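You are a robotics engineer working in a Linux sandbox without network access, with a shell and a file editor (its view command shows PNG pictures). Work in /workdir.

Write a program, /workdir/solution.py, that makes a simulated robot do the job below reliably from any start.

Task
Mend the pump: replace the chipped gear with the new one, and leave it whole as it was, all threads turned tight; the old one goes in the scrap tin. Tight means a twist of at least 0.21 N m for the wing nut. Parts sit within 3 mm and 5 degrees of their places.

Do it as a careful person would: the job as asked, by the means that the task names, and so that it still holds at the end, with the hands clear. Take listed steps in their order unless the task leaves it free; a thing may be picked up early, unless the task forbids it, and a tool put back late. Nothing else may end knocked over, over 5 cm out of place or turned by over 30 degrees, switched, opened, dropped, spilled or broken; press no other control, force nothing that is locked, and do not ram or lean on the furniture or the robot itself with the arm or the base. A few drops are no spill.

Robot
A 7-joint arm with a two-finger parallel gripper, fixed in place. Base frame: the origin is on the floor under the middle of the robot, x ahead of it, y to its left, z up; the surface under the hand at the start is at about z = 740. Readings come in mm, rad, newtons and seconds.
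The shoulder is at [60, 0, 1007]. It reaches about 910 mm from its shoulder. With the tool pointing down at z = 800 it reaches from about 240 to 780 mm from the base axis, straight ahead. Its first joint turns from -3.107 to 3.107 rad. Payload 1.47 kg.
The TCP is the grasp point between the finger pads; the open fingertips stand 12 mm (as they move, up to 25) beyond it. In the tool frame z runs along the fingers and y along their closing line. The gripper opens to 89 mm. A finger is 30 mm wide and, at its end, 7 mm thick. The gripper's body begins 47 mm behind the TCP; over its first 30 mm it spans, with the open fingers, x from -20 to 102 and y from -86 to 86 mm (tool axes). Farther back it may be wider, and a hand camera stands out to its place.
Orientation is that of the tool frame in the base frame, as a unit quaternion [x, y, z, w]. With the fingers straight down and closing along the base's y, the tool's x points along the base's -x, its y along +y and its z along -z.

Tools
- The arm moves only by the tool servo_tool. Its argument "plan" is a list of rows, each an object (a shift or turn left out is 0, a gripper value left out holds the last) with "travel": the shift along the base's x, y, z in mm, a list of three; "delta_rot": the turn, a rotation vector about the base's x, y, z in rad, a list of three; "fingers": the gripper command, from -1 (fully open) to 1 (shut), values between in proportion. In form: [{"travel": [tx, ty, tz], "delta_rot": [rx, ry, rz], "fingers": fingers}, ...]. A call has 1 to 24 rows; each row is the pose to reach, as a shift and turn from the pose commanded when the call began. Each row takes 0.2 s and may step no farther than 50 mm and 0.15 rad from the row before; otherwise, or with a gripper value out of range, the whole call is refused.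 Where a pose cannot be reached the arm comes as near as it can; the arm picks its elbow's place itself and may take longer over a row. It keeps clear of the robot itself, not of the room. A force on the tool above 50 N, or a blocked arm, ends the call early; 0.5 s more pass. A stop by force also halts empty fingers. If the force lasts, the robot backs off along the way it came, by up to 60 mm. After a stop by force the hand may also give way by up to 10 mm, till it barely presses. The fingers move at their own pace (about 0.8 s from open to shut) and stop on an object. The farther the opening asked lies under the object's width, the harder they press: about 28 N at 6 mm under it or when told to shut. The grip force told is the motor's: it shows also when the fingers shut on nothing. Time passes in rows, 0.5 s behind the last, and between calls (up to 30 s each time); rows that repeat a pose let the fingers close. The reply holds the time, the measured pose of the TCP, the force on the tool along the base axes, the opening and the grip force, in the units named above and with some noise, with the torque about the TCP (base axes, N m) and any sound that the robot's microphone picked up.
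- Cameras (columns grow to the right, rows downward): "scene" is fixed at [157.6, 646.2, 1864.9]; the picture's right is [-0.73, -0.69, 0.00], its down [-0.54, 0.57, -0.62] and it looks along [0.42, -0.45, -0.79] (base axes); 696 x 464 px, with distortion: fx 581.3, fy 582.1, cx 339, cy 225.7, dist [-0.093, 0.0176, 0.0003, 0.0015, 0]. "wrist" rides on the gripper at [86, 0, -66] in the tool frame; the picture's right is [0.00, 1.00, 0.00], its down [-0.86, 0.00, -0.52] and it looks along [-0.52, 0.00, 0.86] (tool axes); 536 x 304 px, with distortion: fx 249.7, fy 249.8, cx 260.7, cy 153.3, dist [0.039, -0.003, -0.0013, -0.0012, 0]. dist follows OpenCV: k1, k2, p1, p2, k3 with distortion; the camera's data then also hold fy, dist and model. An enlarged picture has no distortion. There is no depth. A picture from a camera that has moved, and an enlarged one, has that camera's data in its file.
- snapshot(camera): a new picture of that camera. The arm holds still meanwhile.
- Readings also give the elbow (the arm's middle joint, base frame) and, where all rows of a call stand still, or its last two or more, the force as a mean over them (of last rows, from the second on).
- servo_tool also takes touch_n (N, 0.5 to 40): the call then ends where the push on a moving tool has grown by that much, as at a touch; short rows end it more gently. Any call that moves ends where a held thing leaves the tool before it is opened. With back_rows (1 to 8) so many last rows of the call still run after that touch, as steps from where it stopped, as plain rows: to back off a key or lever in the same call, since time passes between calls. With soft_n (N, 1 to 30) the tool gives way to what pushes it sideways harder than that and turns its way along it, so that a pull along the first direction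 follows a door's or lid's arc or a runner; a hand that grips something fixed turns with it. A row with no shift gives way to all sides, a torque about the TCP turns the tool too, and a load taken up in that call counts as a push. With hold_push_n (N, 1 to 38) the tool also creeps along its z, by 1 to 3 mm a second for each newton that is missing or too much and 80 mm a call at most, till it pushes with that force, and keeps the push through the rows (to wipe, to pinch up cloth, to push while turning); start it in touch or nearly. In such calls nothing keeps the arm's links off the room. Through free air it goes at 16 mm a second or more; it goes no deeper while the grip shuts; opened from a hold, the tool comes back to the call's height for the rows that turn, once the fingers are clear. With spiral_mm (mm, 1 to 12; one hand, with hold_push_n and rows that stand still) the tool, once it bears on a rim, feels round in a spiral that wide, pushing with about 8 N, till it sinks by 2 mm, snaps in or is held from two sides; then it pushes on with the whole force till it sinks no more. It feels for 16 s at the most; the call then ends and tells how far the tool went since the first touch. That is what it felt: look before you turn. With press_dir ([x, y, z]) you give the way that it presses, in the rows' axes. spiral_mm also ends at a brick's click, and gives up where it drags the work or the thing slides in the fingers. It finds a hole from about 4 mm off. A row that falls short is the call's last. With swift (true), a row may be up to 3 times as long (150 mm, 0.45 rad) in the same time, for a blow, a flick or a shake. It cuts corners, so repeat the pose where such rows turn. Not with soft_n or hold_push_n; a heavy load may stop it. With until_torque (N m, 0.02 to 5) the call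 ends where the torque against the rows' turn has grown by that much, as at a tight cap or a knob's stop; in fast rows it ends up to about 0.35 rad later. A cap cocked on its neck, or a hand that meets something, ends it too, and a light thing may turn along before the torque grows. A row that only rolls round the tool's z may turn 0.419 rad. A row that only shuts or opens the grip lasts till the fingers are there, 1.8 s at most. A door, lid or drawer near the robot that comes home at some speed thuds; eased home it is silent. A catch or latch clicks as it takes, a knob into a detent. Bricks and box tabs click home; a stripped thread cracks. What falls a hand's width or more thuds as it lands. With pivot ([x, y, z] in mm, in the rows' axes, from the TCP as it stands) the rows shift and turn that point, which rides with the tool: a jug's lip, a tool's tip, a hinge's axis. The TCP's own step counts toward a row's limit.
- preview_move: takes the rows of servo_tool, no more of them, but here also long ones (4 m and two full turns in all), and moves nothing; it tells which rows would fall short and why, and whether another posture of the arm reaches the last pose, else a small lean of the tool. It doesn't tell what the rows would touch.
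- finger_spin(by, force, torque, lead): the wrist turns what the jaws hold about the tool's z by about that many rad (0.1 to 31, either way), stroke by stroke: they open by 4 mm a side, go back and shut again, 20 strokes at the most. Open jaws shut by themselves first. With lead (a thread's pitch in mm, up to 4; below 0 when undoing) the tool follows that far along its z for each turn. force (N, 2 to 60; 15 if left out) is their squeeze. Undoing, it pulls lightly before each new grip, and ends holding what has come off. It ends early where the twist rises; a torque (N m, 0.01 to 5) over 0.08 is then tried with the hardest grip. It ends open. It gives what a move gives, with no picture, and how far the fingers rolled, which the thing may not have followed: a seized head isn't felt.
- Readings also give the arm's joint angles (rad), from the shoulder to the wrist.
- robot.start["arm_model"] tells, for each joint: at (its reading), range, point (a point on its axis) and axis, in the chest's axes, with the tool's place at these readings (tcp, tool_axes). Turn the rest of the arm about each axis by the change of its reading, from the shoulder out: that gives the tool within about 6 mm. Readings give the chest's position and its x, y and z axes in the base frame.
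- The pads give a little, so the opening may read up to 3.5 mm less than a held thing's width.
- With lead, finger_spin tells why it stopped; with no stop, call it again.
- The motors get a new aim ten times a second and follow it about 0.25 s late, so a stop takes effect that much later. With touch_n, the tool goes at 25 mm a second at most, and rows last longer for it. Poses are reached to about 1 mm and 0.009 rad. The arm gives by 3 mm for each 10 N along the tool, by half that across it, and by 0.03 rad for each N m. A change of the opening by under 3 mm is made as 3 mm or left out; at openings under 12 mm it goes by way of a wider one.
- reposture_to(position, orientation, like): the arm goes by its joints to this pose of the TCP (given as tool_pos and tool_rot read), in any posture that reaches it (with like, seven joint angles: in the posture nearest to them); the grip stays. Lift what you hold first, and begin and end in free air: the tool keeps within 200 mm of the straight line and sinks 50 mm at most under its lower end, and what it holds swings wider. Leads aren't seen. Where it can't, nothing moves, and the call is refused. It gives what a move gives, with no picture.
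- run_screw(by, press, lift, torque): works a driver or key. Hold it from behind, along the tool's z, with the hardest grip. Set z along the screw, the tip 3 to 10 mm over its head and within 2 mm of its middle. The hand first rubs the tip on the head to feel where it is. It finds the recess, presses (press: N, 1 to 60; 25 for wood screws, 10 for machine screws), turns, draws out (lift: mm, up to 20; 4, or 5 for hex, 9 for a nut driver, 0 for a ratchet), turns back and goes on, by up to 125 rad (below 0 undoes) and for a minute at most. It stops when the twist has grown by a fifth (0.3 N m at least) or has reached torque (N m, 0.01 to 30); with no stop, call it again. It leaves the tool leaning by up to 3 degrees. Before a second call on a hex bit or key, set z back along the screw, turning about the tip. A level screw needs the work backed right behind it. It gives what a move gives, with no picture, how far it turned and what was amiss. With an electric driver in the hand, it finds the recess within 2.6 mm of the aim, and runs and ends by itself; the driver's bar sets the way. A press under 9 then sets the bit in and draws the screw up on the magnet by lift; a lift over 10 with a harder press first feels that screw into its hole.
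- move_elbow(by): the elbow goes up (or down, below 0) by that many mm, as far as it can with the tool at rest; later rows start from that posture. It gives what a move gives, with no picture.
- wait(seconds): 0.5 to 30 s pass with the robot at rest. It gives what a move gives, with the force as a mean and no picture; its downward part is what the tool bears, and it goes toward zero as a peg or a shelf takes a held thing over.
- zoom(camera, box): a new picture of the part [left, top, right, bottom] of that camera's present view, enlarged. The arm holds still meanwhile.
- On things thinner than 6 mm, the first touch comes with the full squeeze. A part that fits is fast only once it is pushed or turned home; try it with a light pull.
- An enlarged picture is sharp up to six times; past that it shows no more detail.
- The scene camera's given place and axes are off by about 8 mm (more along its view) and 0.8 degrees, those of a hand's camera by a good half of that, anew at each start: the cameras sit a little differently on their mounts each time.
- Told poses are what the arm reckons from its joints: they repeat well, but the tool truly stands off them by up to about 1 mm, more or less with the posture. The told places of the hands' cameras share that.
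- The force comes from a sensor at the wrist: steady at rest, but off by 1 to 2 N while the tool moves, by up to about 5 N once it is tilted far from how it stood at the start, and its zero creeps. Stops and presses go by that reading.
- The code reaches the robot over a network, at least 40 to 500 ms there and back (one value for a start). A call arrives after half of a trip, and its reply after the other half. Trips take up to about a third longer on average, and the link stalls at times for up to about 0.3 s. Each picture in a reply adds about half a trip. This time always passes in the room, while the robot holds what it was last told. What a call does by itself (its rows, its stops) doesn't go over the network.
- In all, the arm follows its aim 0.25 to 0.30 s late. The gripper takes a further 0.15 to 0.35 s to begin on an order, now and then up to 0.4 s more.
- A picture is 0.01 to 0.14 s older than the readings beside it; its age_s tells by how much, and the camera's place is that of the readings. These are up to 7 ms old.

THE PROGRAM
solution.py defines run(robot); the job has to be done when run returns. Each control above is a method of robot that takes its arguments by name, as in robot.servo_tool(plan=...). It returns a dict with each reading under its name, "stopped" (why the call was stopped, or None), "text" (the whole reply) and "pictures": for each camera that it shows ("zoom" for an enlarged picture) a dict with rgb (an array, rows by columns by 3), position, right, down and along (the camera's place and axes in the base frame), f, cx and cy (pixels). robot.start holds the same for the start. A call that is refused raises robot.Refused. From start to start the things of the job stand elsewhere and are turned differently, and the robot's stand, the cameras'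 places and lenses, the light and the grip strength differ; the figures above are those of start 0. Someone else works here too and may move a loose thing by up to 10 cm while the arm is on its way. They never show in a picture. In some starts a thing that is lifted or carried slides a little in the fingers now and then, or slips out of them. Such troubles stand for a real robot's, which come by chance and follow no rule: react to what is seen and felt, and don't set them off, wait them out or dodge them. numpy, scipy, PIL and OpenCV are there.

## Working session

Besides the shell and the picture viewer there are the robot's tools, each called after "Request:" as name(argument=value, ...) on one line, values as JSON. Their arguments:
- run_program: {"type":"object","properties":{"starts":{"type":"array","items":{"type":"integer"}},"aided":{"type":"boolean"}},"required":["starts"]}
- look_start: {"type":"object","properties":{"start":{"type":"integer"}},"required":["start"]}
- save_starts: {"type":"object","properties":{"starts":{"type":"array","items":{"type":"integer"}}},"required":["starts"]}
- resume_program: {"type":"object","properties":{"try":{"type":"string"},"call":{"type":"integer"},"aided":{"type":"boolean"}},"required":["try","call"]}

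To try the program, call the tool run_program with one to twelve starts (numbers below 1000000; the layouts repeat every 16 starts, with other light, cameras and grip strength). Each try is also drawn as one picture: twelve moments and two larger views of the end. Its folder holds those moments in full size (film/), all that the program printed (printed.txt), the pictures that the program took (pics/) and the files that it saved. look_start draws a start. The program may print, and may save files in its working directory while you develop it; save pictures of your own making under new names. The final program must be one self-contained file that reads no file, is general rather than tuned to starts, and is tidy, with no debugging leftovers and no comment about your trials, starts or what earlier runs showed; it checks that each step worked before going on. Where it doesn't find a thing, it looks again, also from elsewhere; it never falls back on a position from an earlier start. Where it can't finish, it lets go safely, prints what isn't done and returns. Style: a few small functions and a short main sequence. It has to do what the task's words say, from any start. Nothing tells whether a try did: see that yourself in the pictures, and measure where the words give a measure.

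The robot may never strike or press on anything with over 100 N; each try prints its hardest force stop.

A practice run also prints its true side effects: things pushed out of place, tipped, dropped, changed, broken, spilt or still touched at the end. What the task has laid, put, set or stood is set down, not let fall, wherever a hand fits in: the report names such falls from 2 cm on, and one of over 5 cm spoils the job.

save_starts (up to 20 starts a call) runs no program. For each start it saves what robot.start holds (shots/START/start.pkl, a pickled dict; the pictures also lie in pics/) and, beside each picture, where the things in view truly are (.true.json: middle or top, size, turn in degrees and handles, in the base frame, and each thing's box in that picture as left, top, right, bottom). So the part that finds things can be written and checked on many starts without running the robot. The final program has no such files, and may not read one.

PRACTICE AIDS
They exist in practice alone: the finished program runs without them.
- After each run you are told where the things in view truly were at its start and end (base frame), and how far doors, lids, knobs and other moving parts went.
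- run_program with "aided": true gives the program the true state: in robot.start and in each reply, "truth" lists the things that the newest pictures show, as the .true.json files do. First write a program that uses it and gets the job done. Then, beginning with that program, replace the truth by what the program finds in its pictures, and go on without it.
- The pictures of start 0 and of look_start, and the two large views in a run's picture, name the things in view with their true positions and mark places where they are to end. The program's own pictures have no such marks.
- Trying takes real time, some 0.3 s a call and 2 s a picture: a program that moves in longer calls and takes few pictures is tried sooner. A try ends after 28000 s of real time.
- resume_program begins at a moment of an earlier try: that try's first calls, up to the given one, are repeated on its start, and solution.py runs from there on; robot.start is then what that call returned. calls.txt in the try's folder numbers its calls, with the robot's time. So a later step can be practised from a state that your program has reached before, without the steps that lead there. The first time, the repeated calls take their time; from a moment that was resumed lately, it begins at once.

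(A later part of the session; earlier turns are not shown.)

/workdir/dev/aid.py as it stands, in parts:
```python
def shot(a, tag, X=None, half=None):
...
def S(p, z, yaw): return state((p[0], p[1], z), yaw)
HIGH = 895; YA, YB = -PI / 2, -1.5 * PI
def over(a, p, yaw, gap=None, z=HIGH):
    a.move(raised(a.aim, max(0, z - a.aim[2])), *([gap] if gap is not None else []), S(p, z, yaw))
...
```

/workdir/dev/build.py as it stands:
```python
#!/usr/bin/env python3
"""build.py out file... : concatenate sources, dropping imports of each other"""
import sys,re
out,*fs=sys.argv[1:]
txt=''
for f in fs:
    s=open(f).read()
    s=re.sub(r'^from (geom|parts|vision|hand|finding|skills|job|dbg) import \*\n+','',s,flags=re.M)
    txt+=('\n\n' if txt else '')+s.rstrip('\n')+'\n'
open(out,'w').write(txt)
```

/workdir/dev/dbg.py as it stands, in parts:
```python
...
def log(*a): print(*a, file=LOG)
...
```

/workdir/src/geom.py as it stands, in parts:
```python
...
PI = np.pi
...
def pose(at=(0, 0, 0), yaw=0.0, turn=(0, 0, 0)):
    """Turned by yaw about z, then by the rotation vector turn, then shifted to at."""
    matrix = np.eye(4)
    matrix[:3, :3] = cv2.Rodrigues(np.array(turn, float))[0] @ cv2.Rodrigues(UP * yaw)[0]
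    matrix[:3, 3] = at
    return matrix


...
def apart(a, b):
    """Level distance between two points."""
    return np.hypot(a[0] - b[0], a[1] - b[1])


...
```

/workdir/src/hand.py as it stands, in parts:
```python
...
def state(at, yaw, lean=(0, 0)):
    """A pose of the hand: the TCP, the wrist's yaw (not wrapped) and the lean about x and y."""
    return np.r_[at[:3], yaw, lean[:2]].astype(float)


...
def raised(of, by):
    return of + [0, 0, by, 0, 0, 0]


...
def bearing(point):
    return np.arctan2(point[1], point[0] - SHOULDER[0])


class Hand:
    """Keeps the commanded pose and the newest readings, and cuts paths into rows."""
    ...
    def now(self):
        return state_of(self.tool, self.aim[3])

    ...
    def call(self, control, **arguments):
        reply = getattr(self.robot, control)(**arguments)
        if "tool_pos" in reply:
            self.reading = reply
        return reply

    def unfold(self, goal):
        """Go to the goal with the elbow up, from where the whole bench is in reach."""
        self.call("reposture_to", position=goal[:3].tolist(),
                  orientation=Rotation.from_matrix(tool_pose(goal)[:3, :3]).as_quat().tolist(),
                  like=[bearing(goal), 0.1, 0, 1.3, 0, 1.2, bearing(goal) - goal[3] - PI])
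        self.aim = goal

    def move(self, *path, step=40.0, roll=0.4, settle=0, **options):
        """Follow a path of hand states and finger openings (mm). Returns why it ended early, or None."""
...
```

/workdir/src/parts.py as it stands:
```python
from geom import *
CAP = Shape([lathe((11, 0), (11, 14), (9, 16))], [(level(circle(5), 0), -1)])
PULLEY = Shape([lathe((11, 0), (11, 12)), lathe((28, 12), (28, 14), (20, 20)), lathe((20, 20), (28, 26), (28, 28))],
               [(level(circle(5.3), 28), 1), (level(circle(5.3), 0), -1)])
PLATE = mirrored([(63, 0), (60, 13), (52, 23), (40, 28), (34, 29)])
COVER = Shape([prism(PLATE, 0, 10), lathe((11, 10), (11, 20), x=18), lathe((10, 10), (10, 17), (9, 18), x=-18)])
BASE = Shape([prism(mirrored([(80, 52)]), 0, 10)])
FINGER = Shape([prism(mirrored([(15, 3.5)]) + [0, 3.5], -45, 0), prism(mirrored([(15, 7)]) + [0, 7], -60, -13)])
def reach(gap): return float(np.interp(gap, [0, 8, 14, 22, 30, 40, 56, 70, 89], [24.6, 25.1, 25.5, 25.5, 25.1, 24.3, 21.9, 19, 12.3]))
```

View /workdir/dev/m1.png

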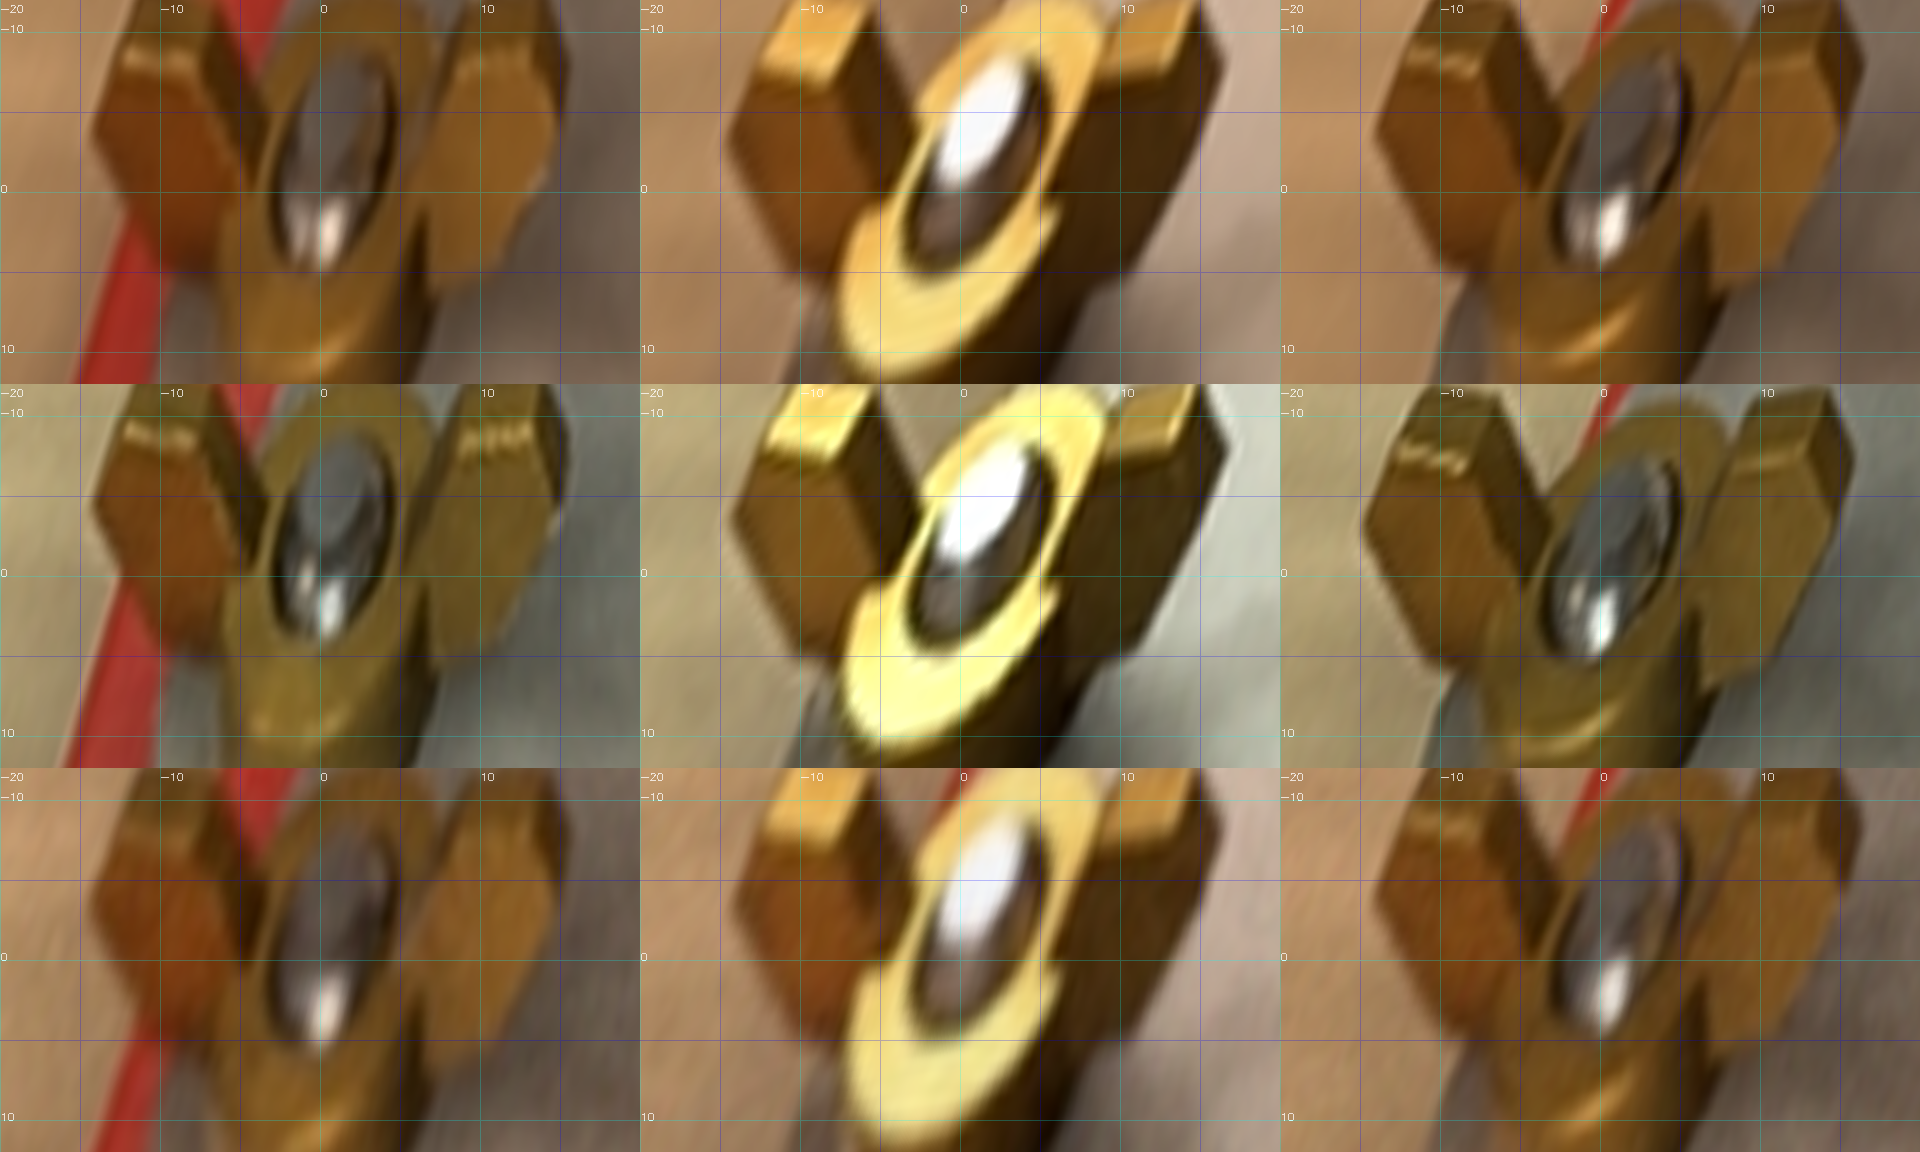

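View /workdir/dev/m2.png

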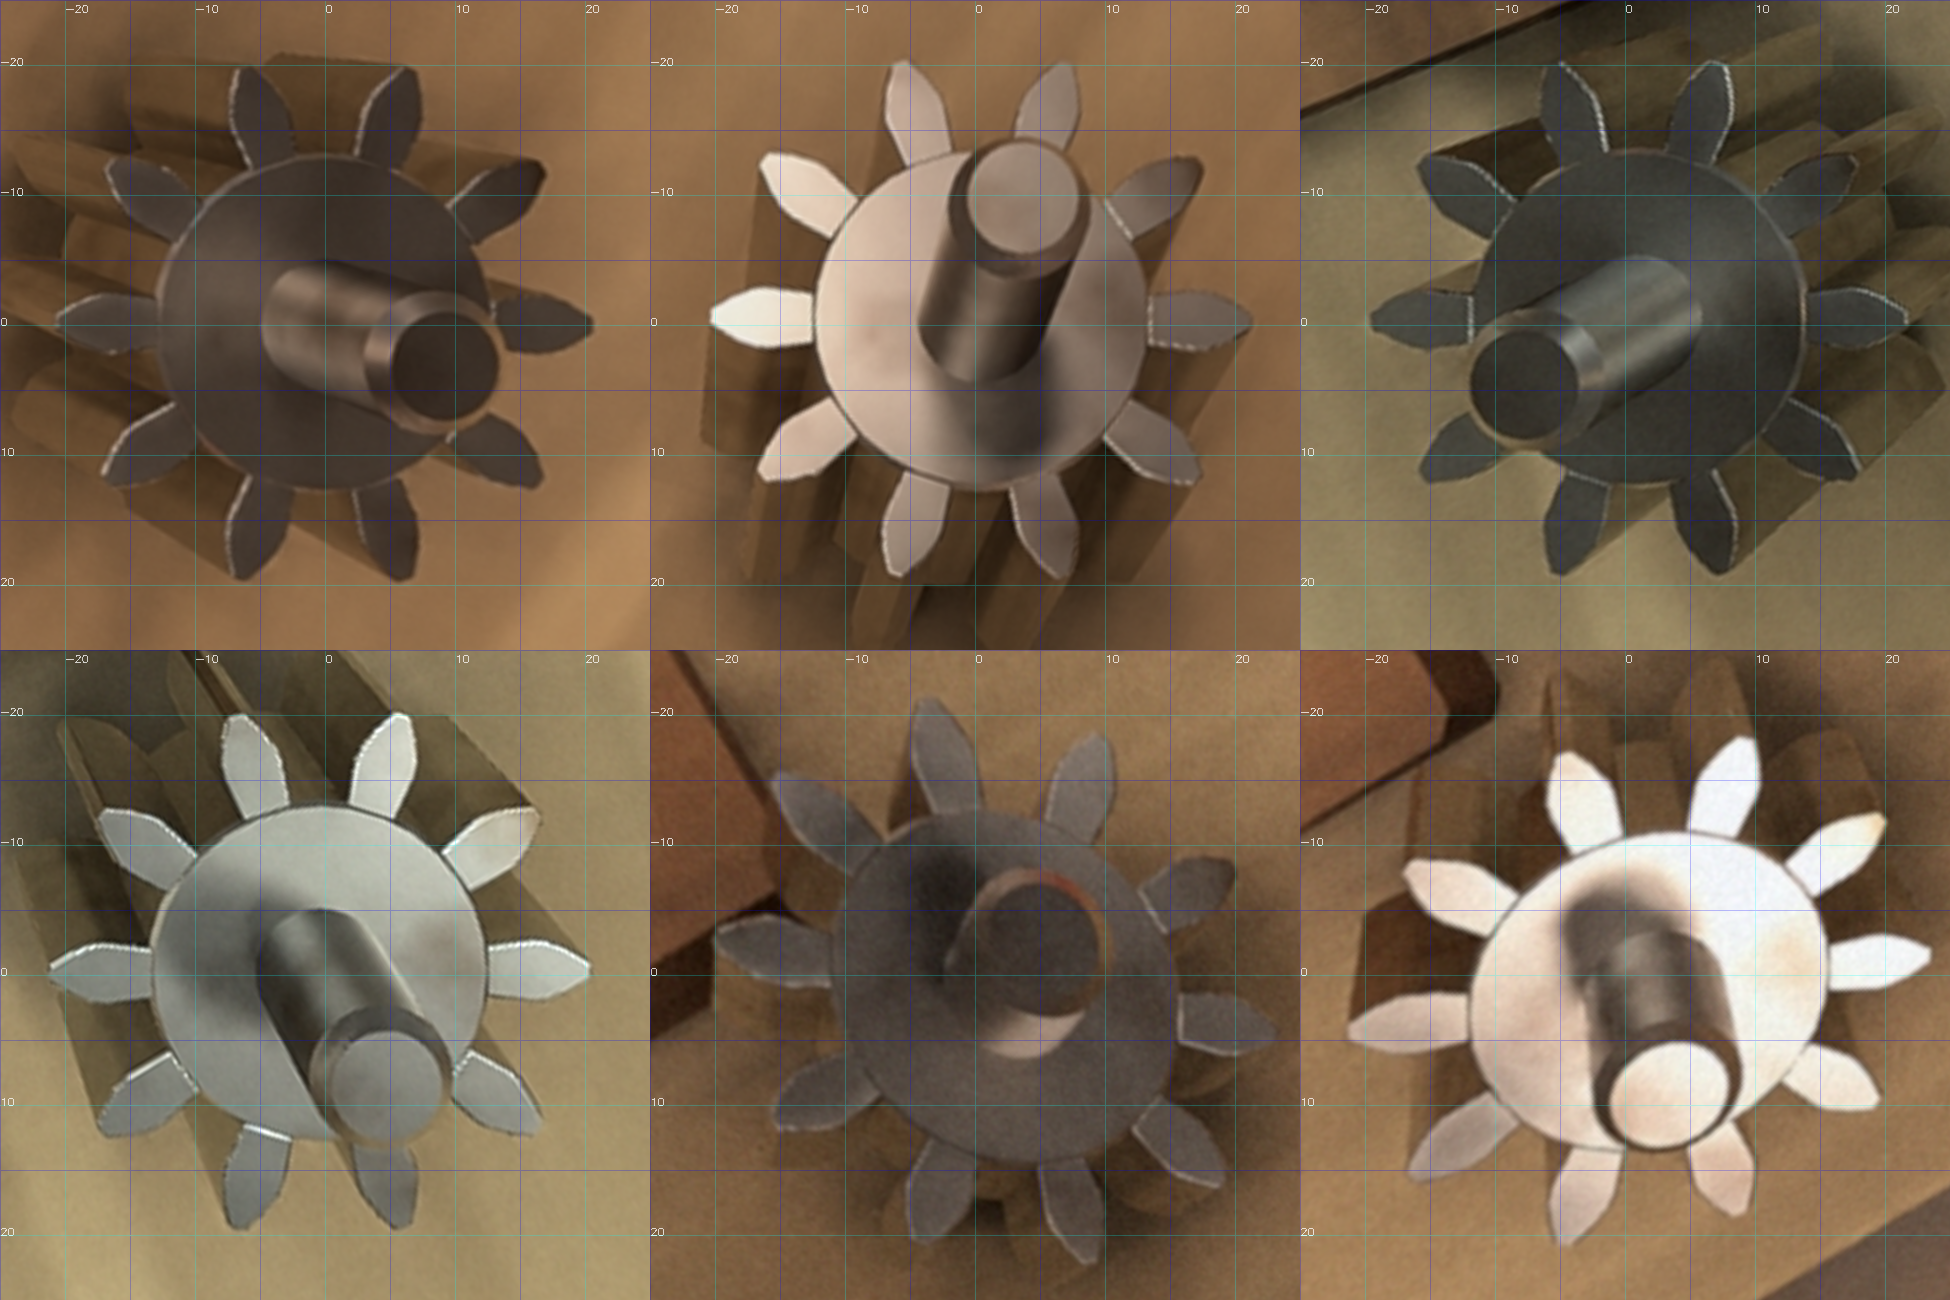

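```bash
cd /workdir; cat > dev/p2.py <<'E'
def T(a, name, near):
    ts = [t for t in a.reading.get('truth', []) if t['name'] == name]
    ts.sort(key=lambda t: np.linalg.norm(np.array(t['centre']) - near[:3]))
    return ts[0] if ts else None
def rel(a, name, tag):
    t = T(a, name, a.aim)
    if t: log('   REL', name, tag, (np.array(t['centre']) - a.now[:3]).round(1), round(t['yaw'] - np.degrees(a.now[3])), t['tilt'], a.gap)
    else: log('   REL', name, tag, None)
def cycle(a, name, tipoff, width, dest, zdest, first=False):
    t = T(a, name, a.aim)
    if t is None: a.call('snapshot', camera='scene'); t = T(a, name, a.aim)
    if t is None or t['tilt'] > 5: log('SKIP', name, t); return
    p = np.array(t['centre']); log('== pick', name)
    over(a, p, YA, width + 16); a.call('snapshot', camera='wrist') if first else None
    t = T(a, name, a.aim) or t
    if apart(t['centre'], p) > 3: log('MOVED far', name, p, t); p = np.array(t['centre'])
    g = S(p, p[2] + tipoff + reach(width), YA)
    a.move(raised(g, 40)); t = T(a, name, a.aim) or t
    if apart(t['centre'], p) > 3: log('MOVED near', name, p, t); return
    a.move(raised(g, 15), g, step=15, settle=1); a.move(0); rel(a, name, 'grip')
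    for k, (goal, step) in enumerate(((raised(g, 20), 5), (S(p, HIGH, YA), 30), (S(dest, HIGH, YA), 40), (S(dest, zdest + tipoff + reach(width) + 8, YA), 40))):
        r = a.move(goal, step=step); rel(a, name, k)
        if r:
            log('TROUBLE', name, r); a.move(89, raised(a.aim, 30)); a.call('wait', seconds=2); shot(a, 'dropped'); return
    shot(a, 'held', a.aim[:3] - [0, 0, 22], max(25, width * .7))
    a.move(raised(a.aim, -16), step=2, touch_n=2); a.move(width + 16, raised(a.aim, 40)); rel(a, name, 'let go')
def run(robot):
    a = Hand(robot); tr = {t['name']: t for t in robot.start['truth']}
    a.unfold(state((430, 130, 1080), 0)); a.move(89); shot(a, 'over')
    c = np.array(T(a, 'pump cover', a.aim)['centre']) if T(a, 'pump cover', a.aim) else np.array(tr['pump cover']['centre'])
    az = bearing(c); a.move(S(c - [60, 0, 0], 960, az - .3))
    for k in range(4):
        yaw = az - .3 - k * PI / 2
        a.move(S(c + pose(yaw=yaw)[:3, :3] @ [-10, 35 * (-1) ** k * (1 if k < 2 else -1), 0], 900, yaw)); shot(a, 'cal', np.r_[c[:2], 800], 75)
    a.move(S(c, 900, YA))
    spots = [c + [-170, y, 0] for y in (130, 40, -50)]
    for n in range(4):
        cycle(a, 'yellow shaft cap', -6, 22, spots[0] + [0, 50 * (n % 2), 0], 748, n == 0)
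        cycle(a, 'belt pulley', -2, 56, spots[1] + [0, 30 * (n % 2), 0], 754, n == 0)
        if n == 0: a.move(raised(a.aim, 150)); a.move(S(c + [-100, -200, 0], 1000, -.3)); shot(a, 'wide')
        cycle(a, 'new gear', 8, 10, spots[2] + [0, 10 * (n % 2), 0], 762, n == 0)
    a.move(raised(a.aim, 150)); a.move(S(spots[1], 1000, -.3)); shot(a, 'wide')
E
python dev/build.py solution.py src/geom.py src/parts.py src/hand.py dev/dbg.py dev/aid.py dev/p2.py
```

```text
(no output)
```

Request:
run_program(starts=[49,50,51,52,53,54,55,56,57,58,59,34], aided=true)

```text
start 49: the program ran to its end; ended at 141 s after 97 calls; force stops 0; side effects: none; picture: runs/014_start49/film.png
truly, at the start (base frame, mm): new gear middle [553.0, 68.0, 773.0], turned 121.0 degrees; pump cover middle [635.0, 230.0, 804.0], turned -90.0 degrees; belt pulley middle [635.0, 248.0, 828.0], turned -90.0 degrees; wing nut middle [635.0, 282.0, 813.0], turned -90.0 degrees; wing nut middle [635.0, 178.0, 813.0], turned -90.0 degrees; yellow shaft cap middle [635.0, 248.0, 851.0], turned -90.0 degrees; tin top [740.0, -20.0, 756.0], turned -90.0 degrees; pump body middle [635.0, 230.0, 784.0], turned -90.0 degrees; scrap tin middle [740.0, -20.0, 767.0], turned -90.0 degrees; pump parts board middle [675.0, 230.0, 751.0], turned -90.0 degrees
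truly, at the end (base frame, mm): drive gear middle [635.0, 248.0, 809.0], turned -90.0 degrees; new gear middle [553.0, 68.0, 773.0], turned 121.0 degrees; pump cover middle [635.0, 230.0, 804.0], turned -90.0 degrees; belt pulley middle [466.0, 300.0, 754.0], turned -89.0 degrees; wing nut middle [635.0, 282.0, 813.0], turned -90.0 degrees; wing nut middle [635.0, 178.0, 813.0], turned -90.0 degrees; yellow shaft cap middle [465.0, 410.0, 748.0], turned -91.0 degrees; pump body middle [635.0, 230.0, 784.0], turned -90.0 degrees; pump parts board middle [675.0, 230.0, 751.0], turned -90.0 degrees

start 50: the program ran to its end; ended at 216 s after 153 calls; force stops 0; side effects: none; picture: runs/014_start50/film.png
truly, at the start (base frame, mm): new gear middle [559.0, 151.0, 774.0], turned 44.0 degrees; pump cover middle [585.0, 280.0, 804.0], turned -90.0 degrees; belt pulley middle [585.0, 298.0, 828.0], turned -90.0 degrees; wing nut middle [585.0, 332.0, 813.0], turned -90.0 degrees; wing nut middle [585.0, 228.0, 813.0], turned -90.0 degrees; yellow shaft cap middle [585.0, 298.0, 851.0], turned -90.0 degrees; tin top [645.0, 37.0, 756.0], turned 86.0 degrees; pump body middle [585.0, 280.0, 784.0], turned -90.0 degrees; pump parts board middle [625.0, 280.0, 751.0], turned -90.0 degrees
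truly, at the end (base frame, mm): drive gear middle [585.0, 298.0, 809.0], turned -90.0 degrees; new gear middle [415.0, 240.0, 762.0], turned 44.0 degrees; pump cover middle [585.0, 280.0, 804.0], turned -90.0 degrees; belt pulley middle [415.0, 350.0, 754.0], turned -90.0 degrees; wing nut middle [585.0, 332.0, 813.0], turned -90.0 degrees; wing nut middle [585.0, 228.0, 813.0], turned -90.0 degrees; yellow shaft cap middle [416.0, 448.0, 748.0], turned -90.0 degrees; tin top [645.0, 37.0, 756.0], turned 86.0 degrees; pump body middle [585.0, 280.0, 784.0], turned -90.0 degrees; pump parts board middle [625.0, 280.0, 751.0], turned -90.0 degrees; scrap tin middle [645.0, 37.0, 767.0], turned 86.0 degrees

start 51: the program ran to its end; ended at 234 s after 134 calls; force stops 0; side effects: none; picture: runs/014_start51/film.png
truly, at the start (base frame, mm): new gear middle [493.0, -83.0, 774.0], turned -66.0 degrees; pump cover middle [585.0, 180.0, 804.0], turned -90.0 degrees; belt pulley middle [585.0, 198.0, 828.0], turned -90.0 degrees; wing nut middle [585.0, 232.0, 813.0], turned -90.0 degrees; wing nut middle [585.0, 128.0, 813.0], turned -90.0 degrees; yellow shaft cap middle [585.0, 198.0, 851.0], turned -90.0 degrees; tin top [690.0, -70.0, 756.0], turned -90.0 degrees; scrap tin middle [690.0, -70.0, 767.0], turned -90.0 degrees; pump body middle [585.0, 180.0, 784.0], turned -90.0 degrees; pump parts board middle [625.0, 180.0, 751.0], turned -90.0 degrees
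truly, at the end (base frame, mm): drive gear middle [585.0, 198.0, 809.0], turned -90.0 degrees; new gear middle [383.0, 145.0, 761.0], turned -65.0 degrees; pump cover middle [585.0, 180.0, 804.0], turned -90.0 degrees; belt pulley middle [415.0, 250.0, 754.0], turned -90.0 degrees; wing nut middle [585.0, 232.0, 813.0], turned -90.0 degrees; wing nut middle [585.0, 128.0, 813.0], turned -90.0 degrees; yellow shaft cap middle [415.0, 360.0, 748.0], turned -90.0 degrees; tin top [690.0, -70.0, 756.0], turned -90.0 degrees; pump body middle [585.0, 180.0, 784.0], turned -90.0 degrees; pump parts board middle [625.0, 180.0, 751.0], turned -90.0 degrees

start 52: the program ran to its end; ended at 257 s after 154 calls; force stops 0; side effects: none; picture: runs/014_start52/film.png
truly, at the start (base frame, mm): new gear middle [517.0, -2.0, 774.0], turned -36.0 degrees; pump cover middle [585.0, 280.0, 804.0], turned -90.0 degrees; belt pulley middle [585.0, 298.0, 828.0], turned -90.0 degrees; wing nut middle [585.0, 332.0, 813.0], turned -90.0 degrees; wing nut middle [585.0, 228.0, 813.0], turned -90.0 degrees; yellow shaft cap middle [585.0, 298.0, 851.0], turned -90.0 degrees; tin top [690.0, 30.0, 756.0], turned -90.0 degrees; scrap tin middle [690.0, 30.0, 767.0], turned -90.0 degrees
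truly, at the end (base frame, mm): drive gear middle [585.0, 298.0, 809.0], turned -90.0 degrees; new gear middle [415.0, 240.0, 762.0], turned -35.0 degrees; pump cover middle [585.0, 280.0, 804.0], turned -90.0 degrees; belt pulley middle [415.0, 351.0, 754.0], turned -90.0 degrees; wing nut middle [585.0, 332.0, 813.0], turned -90.0 degrees; wing nut middle [585.0, 228.0, 813.0], turned -90.0 degrees; yellow shaft cap middle [415.0, 460.0, 748.0], turned -89.0 degrees; tin top [690.0, 30.0, 756.0], turned -90.0 degrees; pump body middle [585.0, 280.0, 784.0], turned -90.0 degrees; pump parts board middle [625.0, 280.0, 751.0], turned -90.0 degrees

start 53: the program ran to its end; ended at 264 s after 154 calls; force stops 0; side effects: none; picture: runs/014_start53/film.png
truly, at the start (base frame, mm): new gear middle [535.0, -93.0, 774.0], turned -109.0 degrees; pump cover middle [585.0, 180.0, 804.0], turned -90.0 degrees; belt pulley middle [585.0, 198.0, 828.0], turned -90.0 degrees; wing nut middle [585.0, 232.0, 813.0], turned -90.0 degrees; wing nut middle [585.0, 128.0, 813.0], turned -90.0 degrees; yellow shaft cap middle [585.0, 198.0, 851.0], turned -90.0 degrees; tin top [690.0, -70.0, 756.0], turned -90.0 degrees; pump body middle [585.0, 180.0, 784.0], turned -90.0 degrees; pump parts board middle [625.0, 180.0, 751.0], turned -90.0 degrees
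truly, at the end (base frame, mm): drive gear middle [585.0, 198.0, 809.0], turned -90.0 degrees; new gear middle [414.0, 140.0, 762.0], turned -109.0 degrees; pump cover middle [585.0, 180.0, 804.0], turned -90.0 degrees; belt pulley middle [415.0, 249.0, 754.0], turned -92.0 degrees; wing nut middle [585.0, 232.0, 813.0], turned -90.0 degrees; wing nut middle [585.0, 128.0, 813.0], turned -90.0 degrees; yellow shaft cap middle [415.0, 360.0, 748.0], turned -90.0 degrees; tin top [690.0, -70.0, 756.0], turned -90.0 degrees; pump body middle [585.0, 180.0, 784.0], turned -90.0 degrees; pump parts board middle [625.0, 180.0, 751.0], turned -90.0 degrees

start 54: the program ran to its end; ended at 232 s after 154 calls; force stops 0; side effects: none; picture: runs/014_start54/film.png
truly, at the start (base frame, mm): new gear middle [584.0, -37.0, 774.0], turned 54.0 degrees; pump cover middle [685.0, 230.0, 804.0], turned -90.0 degrees; belt pulley middle [685.0, 248.0, 828.0], turned -90.0 degrees; wing nut middle [685.0, 282.0, 813.0], turned -90.0 degrees; wing nut middle [685.0, 178.0, 813.0], turned -90.0 degrees; yellow shaft cap middle [685.0, 248.0, 851.0], turned -90.0 degrees; tin top [790.0, -20.0, 756.0], turned -90.0 degrees
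truly, at the end (base frame, mm): drive gear middle [685.0, 248.0, 809.0], turned -90.0 degrees; new gear middle [515.0, 190.0, 762.0], turned 54.0 degrees; pump cover middle [685.0, 230.0, 804.0], turned -90.0 degrees; belt pulley middle [515.0, 301.0, 754.0], turned -90.0 degrees; wing nut middle [685.0, 282.0, 813.0], turned -90.0 degrees; wing nut middle [685.0, 178.0, 813.0], turned -90.0 degrees; yellow shaft cap middle [514.0, 410.0, 748.0], turned -90.0 degrees; tin top [790.0, -20.0, 756.0], turned -90.0 degrees; pump body middle [685.0, 230.0, 784.0], turned -90.0 degrees; pump parts board middle [725.0, 230.0, 751.0], turned -90.0 degrees

start 55: the program ran to its end; ended at 207 s after 109 calls; force stops 0; side effects: none; picture: runs/014_start55/film.png
truly, at the start (base frame, mm): new gear middle [547.0, 6.0, 761.0], turned 9.0 degrees; pump cover middle [685.0, 230.0, 804.0], turned -90.0 degrees; belt pulley middle [685.0, 248.0, 828.0], turned -90.0 degrees; wing nut middle [685.0, 282.0, 813.0], turned -90.0 degrees; wing nut middle [685.0, 178.0, 813.0], turned -90.0 degrees; yellow shaft cap middle [685.0, 248.0, 851.0], turned -90.0 degrees; tin top [790.0, -20.0, 756.0], turned -90.0 degrees; pump body middle [685.0, 230.0, 784.0], turned -90.0 degrees; pump parts board middle [725.0, 230.0, 751.0], turned -90.0 degrees
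truly, at the end (base frame, mm): drive gear middle [685.0, 247.0, 809.0], turned -90.0 degrees; new gear middle [547.0, 6.0, 761.0], turned 9.0 degrees; pump cover middle [685.0, 230.0, 804.0], turned -90.0 degrees; belt pulley middle [514.0, 301.0, 754.0], turned -90.0 degrees; wing nut middle [685.0, 282.0, 813.0], turned -90.0 degrees; wing nut middle [685.0, 178.0, 813.0], turned -90.0 degrees; yellow shaft cap middle [515.0, 410.0, 748.0], turned -90.0 degrees; tin top [790.0, -20.0, 756.0], turned -90.0 degrees; pump body middle [685.0, 230.0, 784.0], turned -90.0 degrees; pump parts board middle [725.0, 230.0, 751.0], turned -90.0 degrees

start 56: the program ran to its end; ended at 250 s after 154 calls; force stops 0; side effects: none; picture: runs/014_start56/film.png
truly, at the start (base frame, mm): new gear middle [539.0, 5.0, 774.0], turned 38.0 degrees; pump cover middle [635.0, 280.0, 804.0], turned -90.0 degrees; belt pulley middle [635.0, 298.0, 828.0], turned -90.0 degrees; wing nut middle [635.0, 332.0, 813.0], turned -90.0 degrees; wing nut middle [635.0, 228.0, 813.0], turned -90.0 degrees; yellow shaft cap middle [635.0, 298.0, 851.0], turned -90.0 degrees; tin top [740.0, 30.0, 756.0], turned -90.0 degrees
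truly, at the end (base frame, mm): drive gear middle [635.0, 298.0, 809.0], turned -90.0 degrees; new gear middle [465.0, 240.0, 762.0], turned 38.0 degrees; pump cover middle [635.0, 280.0, 804.0], turned -90.0 degrees; belt pulley middle [465.0, 350.0, 754.0], turned -90.0 degrees; wing nut middle [635.0, 332.0, 813.0], turned -90.0 degrees; wing nut middle [635.0, 228.0, 813.0], turned -90.0 degrees; yellow shaft cap middle [465.0, 461.0, 748.0], turned -90.0 degrees; tin top [740.0, 30.0, 756.0], turned -90.0 degrees; pump body middle [635.0, 280.0, 784.0], turned -90.0 degrees; pump parts board middle [675.0, 280.0, 751.0], turned -90.0 degrees

start 57: the program ran to its end; ended at 218 s after 145 calls; force stops 0; side effects: none; picture: runs/014_start57/film.png
truly, at the start (base frame, mm): new gear middle [511.0, -129.0, 774.0], turned -90.0 degrees; pump cover middle [585.0, 130.0, 804.0], turned -90.0 degrees; belt pulley middle [585.0, 148.0, 828.0], turned -90.0 degrees; wing nut middle [585.0, 182.0, 813.0], turned -90.0 degrees; wing nut middle [585.0, 78.0, 813.0], turned -90.0 degrees; yellow shaft cap middle [585.0, 148.0, 851.0], turned -90.0 degrees; tin top [690.0, -120.0, 756.0], turned -90.0 degrees; pump body middle [585.0, 130.0, 784.0], turned -90.0 degrees; pump parts board middle [625.0, 130.0, 751.0], turned -90.0 degrees
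truly, at the end (base frame, mm): drive gear middle [585.0, 148.0, 809.0], turned -90.0 degrees; new gear middle [415.0, 90.0, 762.0], turned -90.0 degrees; pump cover middle [585.0, 130.0, 804.0], turned -90.0 degrees; belt pulley middle [416.0, 200.0, 754.0], turned -89.0 degrees; wing nut middle [585.0, 182.0, 813.0], turned -90.0 degrees; wing nut middle [585.0, 78.0, 813.0], turned -90.0 degrees; yellow shaft cap middle [416.0, 310.0, 748.0], turned -90.0 degrees; tin top [690.0, -120.0, 756.0], turned -90.0 degrees; pump body middle [585.0, 130.0, 784.0], turned -90.0 degrees; pump parts board middle [625.0, 130.0, 751.0], turned -90.0 degrees

start 58: the program ran to its end; ended at 195 s after 120 calls; force stops 0; side effects: none; picture: runs/014_start58/film.png
truly, at the start (base frame, mm): new gear middle [550.0, -71.0, 774.0], turned -21.0 degrees; pump cover middle [585.0, 180.0, 804.0], turned -90.0 degrees; belt pulley middle [585.0, 198.0, 828.0], turned -90.0 degrees; wing nut middle [585.0, 232.0, 813.0], turned -90.0 degrees; wing nut middle [585.0, 128.0, 813.0], turned -90.0 degrees; yellow shaft cap middle [585.0, 198.0, 851.0], turned -90.0 degrees; tin top [690.0, -70.0, 756.0], turned -90.0 degrees
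truly, at the end (base frame, mm): drive gear middle [585.0, 198.0, 809.0], turned -90.0 degrees; new gear middle [415.0, 140.0, 762.0], turned -21.0 degrees; pump cover middle [585.0, 180.0, 804.0], turned -90.0 degrees; belt pulley middle [381.0, 223.0, 757.0], turned -88.0 degrees; wing nut middle [585.0, 232.0, 813.0], turned -90.0 degrees; wing nut middle [585.0, 128.0, 813.0], turned -90.0 degrees; yellow shaft cap middle [415.0, 359.0, 748.0], turned -90.0 degrees; tin top [690.0, -70.0, 756.0], turned -90.0 degrees; pump body middle [585.0, 180.0, 784.0], turned -90.0 degrees; pump parts board middle [625.0, 180.0, 751.0], turned -90.0 degrees

start 59: the program ran to its end; ended at 153 s after 112 calls; force stops 0; side effects: none; picture: runs/014_start59/film.png
truly, at the start (base frame, mm): new gear middle [516.0, 150.0, 774.0], turned -112.0 degrees; pump cover middle [585.0, 280.0, 804.0], turned -90.0 degrees; belt pulley middle [585.0, 298.0, 828.0], turned -90.0 degrees; wing nut middle [585.0, 332.0, 813.0], turned -90.0 degrees; wing nut middle [585.0, 228.0, 813.0], turned -90.0 degrees; yellow shaft cap middle [585.0, 298.0, 851.0], turned -90.0 degrees; tin top [575.0, -1.0, 756.0], turned -1.0 degrees; pump body middle [585.0, 280.0, 784.0], turned -90.0 degrees; pump parts board middle [625.0, 280.0, 751.0], turned -90.0 degrees
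truly, at the end (base frame, mm): drive gear middle [585.0, 298.0, 809.0], turned -90.0 degrees; new gear middle [414.0, 240.0, 762.0], turned -112.0 degrees; pump cover middle [585.0, 280.0, 804.0], turned -90.0 degrees; belt pulley middle [429.0, 362.0, 757.0], turned -84.0 degrees; wing nut middle [585.0, 332.0, 813.0], turned -90.0 degrees; wing nut middle [585.0, 228.0, 813.0], turned -90.0 degrees; yellow shaft cap middle [389.0, 377.0, 748.0], turned -24.0 degrees; tin top [575.0, -1.0, 756.0], turned -1.0 degrees; pump body middle [585.0, 280.0, 784.0], turned -90.0 degrees; pump parts board middle [625.0, 280.0, 751.0], turned -90.0 degrees; scrap tin middle [575.0, -1.0, 767.0], turned -1.0 degrees

start 34: the program ran to its end; ended at 209 s after 122 calls; force stops 0; side effects: none; picture: runs/014_start34/film.png
truly, at the start (base frame, mm): new gear middle [559.0, 151.0, 774.0], turned 44.0 degrees; pump cover middle [585.0, 280.0, 804.0], turned -90.0 degrees; belt pulley middle [585.0, 298.0, 828.0], turned -90.0 degrees; wing nut middle [585.0, 332.0, 813.0], turned -90.0 degrees; wing nut middle [585.0, 228.0, 813.0], turned -90.0 degrees; yellow shaft cap middle [585.0, 298.0, 851.0], turned -90.0 degrees; tin top [645.0, 37.0, 756.0], turned 86.0 degrees; pump body middle [585.0, 280.0, 784.0], turned -90.0 degrees; pump parts board middle [625.0, 280.0, 751.0], turned -90.0 degrees; scrap tin middle [645.0, 37.0, 767.0], turned 86.0 degrees
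truly, at the end (base frame, mm): drive gear middle [585.0, 298.0, 809.0], turned -90.0 degrees; new gear middle [292.0, 186.0, 761.0], turned 41.0 degrees; pump cover middle [585.0, 280.0, 804.0], turned -90.0 degrees; belt pulley middle [415.0, 350.0, 754.0], turned -90.0 degrees; wing nut middle [585.0, 332.0, 813.0], turned -90.0 degrees; wing nut middle [585.0, 228.0, 813.0], turned -90.0 degrees; yellow shaft cap middle [414.0, 461.0, 748.0], turned -90.0 degrees; tin top [645.0, 37.0, 756.0], turned 86.0 degrees; pump body middle [585.0, 280.0, 784.0], turned -90.0 degrees; pump parts board middle [625.0, 280.0, 751.0], turned -90.0 degrees; scrap tin middle [645.0, 37.0, 767.0], turned 86.0 degrees
```

```bash
cd /workdir; for d in runs/014_*; do echo == $d; python - $d <<'E'
import sys,re,numpy as np
L=open(sys.argv[1]+'/log.txt').read().split('\n'); g=None; n=0
for i,l in enumerate(L):
    if 'REL' in l and 'None' not in l:
        v=np.array(re.search(r'\[(.*)\]',l).group(1).split(),float); rest=l.split(']')[1].split()
        if ' grip ' in l: g=(v,rest); n+=1
        elif 'let go' not in l and (np.abs(v-g[0]).max()>1.3 or abs(int(rest[1])-int(g[1][1]))>1): print(n,'slid',l.strip(),'from',g[0],g[1])
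    if 'TROUBLE' in l: print(n,L[i-2][:220]); print(l)
    if 'MOVED' in l or 'SKIP' in l: print(n,l[:200])
E
done
```

```text
== runs/014_start34
2 slid REL belt pulley 2 [  41.1   -5.8 -140.7] 0 0 1.9 from [  0.    0.1 -19.9] ['0', '0', '56.0']
2 #33   56.3; p: [414.9, 319.8, 894.7]; F: [0.5, -0.1, -0.5]; T: [0.02, 0.07, 0.0]; gap: 1.9; gf: 2.3; heard: thud; stopped in row 5: the held thing left the tool; the commanded pose is now the measured one yaw -89.9
TROUBLE belt pulley stopped in row 5: the held thing left the tool; the commanded pose is now the measured one
5 MOVED near new gear [415. 230. 762.] {'name': 'new gear', 'centre': [405.0, 227.0, 762.0], 'size': [42.0, 40.0, 44.0], 'yaw': 46.0, 'tilt': 28, 'foot_top_z': [731.0, 793.0]}
7 SKIP new gear {'name': 'new gear', 'centre': [323.0, 197.0, 761.0], 'size': [42.0, 40.0, 44.0], 'yaw': 41.0, 'tilt': 28, 'foot_top_z': [730.0, 793.0]}
9 SKIP new gear {'name': 'new gear', 'centre': [296.0, 187.0, 761.0], 'size': [42.0, 40.0, 44.0], 'yaw': 41.0, 'tilt': 28, 'foot_top_z': [730.0, 792.0]}
== runs/014_start49
2 SKIP new gear {'name': 'new gear', 'centre': [553.0, 68.0, 773.0], 'size': [42.0, 40.0, 44.0], 'yaw': 121.0, 'tilt': 27, 'foot_top_z': [742.0, 804.0]}
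4 SKIP new gear {'name': 'new gear', 'centre': [553.0, 68.0, 773.0], 'size': [42.0, 40.0, 44.0], 'yaw': 121.0, 'tilt': 27, 'foot_top_z': [742.0, 804.0]}
4 MOVED near yellow shaft cap [465. 410. 748.] {'name': 'yellow shaft cap', 'centre': [424.0, 419.0, 748.0], 'size': [22.0, 22.0, 16.0], 'yaw': -92.0, 'tilt': 0, 'foot_top_z': [740.0, 756.0]}
5 slid REL belt pulley 0 [  0.6   0.2 -40.3] 1 0 45.5 from [  0.3  -0.2 -20.2] ['1', '0', '56.1']
5 #69   101.1; p: [465.4, 299.8, 794.3]; F: [-0.4, 0.4, -0.3]; T: [-0.07, -0.05, 0.01]; gap: 45.5; gf: 0.1; stopped in row 4: the held thing left the tool; the commanded pose is now the measured one yaw -90.0
TROUBLE belt pulley stopped in row 4: the held thing left the tool; the commanded pose is now the measured one
5 SKIP new gear {'name': 'new gear', 'centre': [553.0, 68.0, 773.0], 'size': [42.0, 40.0, 44.0], 'yaw': 121.0, 'tilt': 27, 'foot_top_z': [742.0, 804.0]}
6 slid REL yellow shaft cap 3 [ -0.2  -0.5 -14.5] -1 0 21.4 from [  0.2   0.1 -18.9] ['-4', '0', '21.4']
7 SKIP new gear {'name': 'new gear', 'centre': [553.0, 68.0, 773.0], 'size': [42.0, 40.0, 44.0], 'yaw': 121.0, 'tilt': 27, 'foot_top_z': [742.0, 804.0]}
== runs/014_start50
10 #125   175.4; p: [414.9, 449.3, 894.6]; F: [-0.6, -0.1, -0.1]; T: [0.01, -0.1, 0.0]; gap: 21.7; gf: 28.0; out of reach, approached as far as the arm can: row 2 (row 2: joint 1 at its end (1 is at the shoulder); short by 
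TROUBLE yellow shaft cap out of reach
== runs/014_start51
8 MOVED near new gear [416. 140. 762.] {'name': 'new gear', 'centre': [380.0, 160.0, 761.0], 'size': [42.0, 40.0, 44.0], 'yaw': -69.0, 'tilt': 25, 'foot_top_z': [729.0, 793.0]}
10 SKIP new gear {'name': 'new gear', 'centre': [380.0, 149.0, 761.0], 'size': [42.0, 40.0, 44.0], 'yaw': -65.0, 'tilt': 28, 'foot_top_z': [730.0, 792.0]}
== runs/014_start52
== runs/014_start53
7 slid REL yellow shaft cap 1 [  0.4   0.  -17. ] 0 0 21.6 from [  0.1  -0.6 -19.5] ['0', '0', '21.6']
7 slid REL yellow shaft cap 2 [  0.   0. -17.] 0 0 21.6 from [  0.1  -0.6 -19.5] ['0', '0', '21.6']
7 slid REL yellow shaft cap 3 [  0.   -0.5 -17. ] 0 0 21.6 from [  0.1  -0.6 -19.5] ['0', '0', '21.6']
8 slid REL belt pulley 3 [  0.5   0.3 -23.3] -2 0 55.5 from [  0.1  -0.2 -19.8] ['0', '0', '56.1']
== runs/014_start54
== runs/014_start55
2 SKIP new gear {'name': 'new gear', 'centre': [547.0, 6.0, 761.0], 'size': [42.0, 40.0, 44.0], 'yaw': 9.0, 'tilt': 27, 'foot_top_z': [730.0, 792.0]}
4 SKIP new gear {'name': 'new gear', 'centre': [547.0, 6.0, 761.0], 'size': [42.0, 40.0, 44.0], 'yaw': 9.0, 'tilt': 27, 'foot_top_z': [730.0, 792.0]}
5 slid REL yellow shaft cap 3 [ -0.3  -0.1 -16.9] 0 0 21.7 from [ -0.5  -0.1 -19. ] ['0', '0', '21.7']
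6 SKIP new gear {'name': 'new gear', 'centre': [547.0, 6.0, 761.0], 'size': [42.0, 40.0, 44.0], 'yaw': 9.0, 'tilt': 27, 'foot_top_z': [730.0, 792.0]}
8 SKIP new gear {'name': 'new gear', 'centre': [547.0, 6.0, 761.0], 'size': [42.0, 40.0, 44.0], 'yaw': 9.0, 'tilt': 27, 'foot_top_z': [730.0, 792.0]}
== runs/014_start56
== runs/014_start57
3 slid REL new gear 3 [  0.7   1.2 -33. ] 0 0 10.0 from [  0.6  -0.2 -32.5] ['0', '1', '10.0']
7 MOVED near belt pulley [416. 200. 754.] {'name': 'belt pulley', 'centre': [389.0, 203.0, 754.0], 'size': [56.0, 56.0, 28.0], 'yaw': -89.0, 'tilt': 1, 'foot_top_z': [740.0, 769.0]}
== runs/014_start58
2 slid REL belt pulley 2 [ -33.8    3.1 -137.6] 2 36 36.3 from [ -0.6   0.3 -20.3] ['0', '0', '56.2']
2 #33   53.0; p: [414.8, 219.9, 894.6]; F: [-0.1, 0.1, 0.3]; T: [-0.01, -0.02, 0.0]; gap: 36.3; gf: 2.1; heard: thud; stopped in row 5: the held thing left the tool; the commanded pose is now the measured one yaw -89.8
TROUBLE belt pulley stopped in row 5: the held thing left the tool; the commanded pose is now the measured one
4 SKIP belt pulley {'name': 'belt pulley', 'centre': [381.0, 223.0, 757.0], 'size': [56.0, 56.0, 28.0], 'yaw': -88.0, 'tilt': 36, 'foot_top_z': [729.0, 785.0]}
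6 SKIP belt pulley {'name': 'belt pulley', 'centre': [381.0, 223.0, 757.0], 'size': [56.0, 56.0, 28.0], 'yaw': -88.0, 'tilt': 36, 'foot_top_z': [729.0, 785.0]}
8 SKIP belt pulley {'name': 'belt pulley', 'centre': [381.0, 223.0, 757.0], 'size': [56.0, 56.0, 28.0], 'yaw': -88.0, 'tilt': 36, 'foot_top_z': [729.0, 785.0]}
== runs/014_start59
4 MOVED near belt pulley [416. 320. 754.] {'name': 'belt pulley', 'centre': [425.0, 372.0, 754.0], 'size': [56.0, 56.0, 28.0], 'yaw': -91.0, 'tilt': 0, 'foot_top_z': [740.0, 768.0]}
6 slid REL yellow shaft cap 3 [  0.5   1.8 -17.2] 4 6 21.6 from [ -0.2   0.1 -19.9] ['0', '0', '21.6']
6 SKIP belt pulley {'name': 'belt pulley', 'centre': [429.0, 362.0, 757.0], 'size': [56.0, 56.0, 28.0], 'yaw': -84.0, 'tilt': 37, 'foot_top_z': [725.0, 790.0]}
7 SKIP yellow shaft cap {'name': 'yellow shaft cap', 'centre': [389.0, 377.0, 748.0], 'size': [22.0, 22.0, 16.0], 'yaw': -24.0, 'tilt': 180, 'foot_top_z': [740.0, 756.0]}
7 SKIP belt pulley {'name': 'belt pulley', 'centre': [429.0, 362.0, 757.0], 'size': [56.0, 56.0, 28.0], 'yaw': -84.0, 'tilt': 37, 'foot_top_z': [725.0, 790.0]}
```

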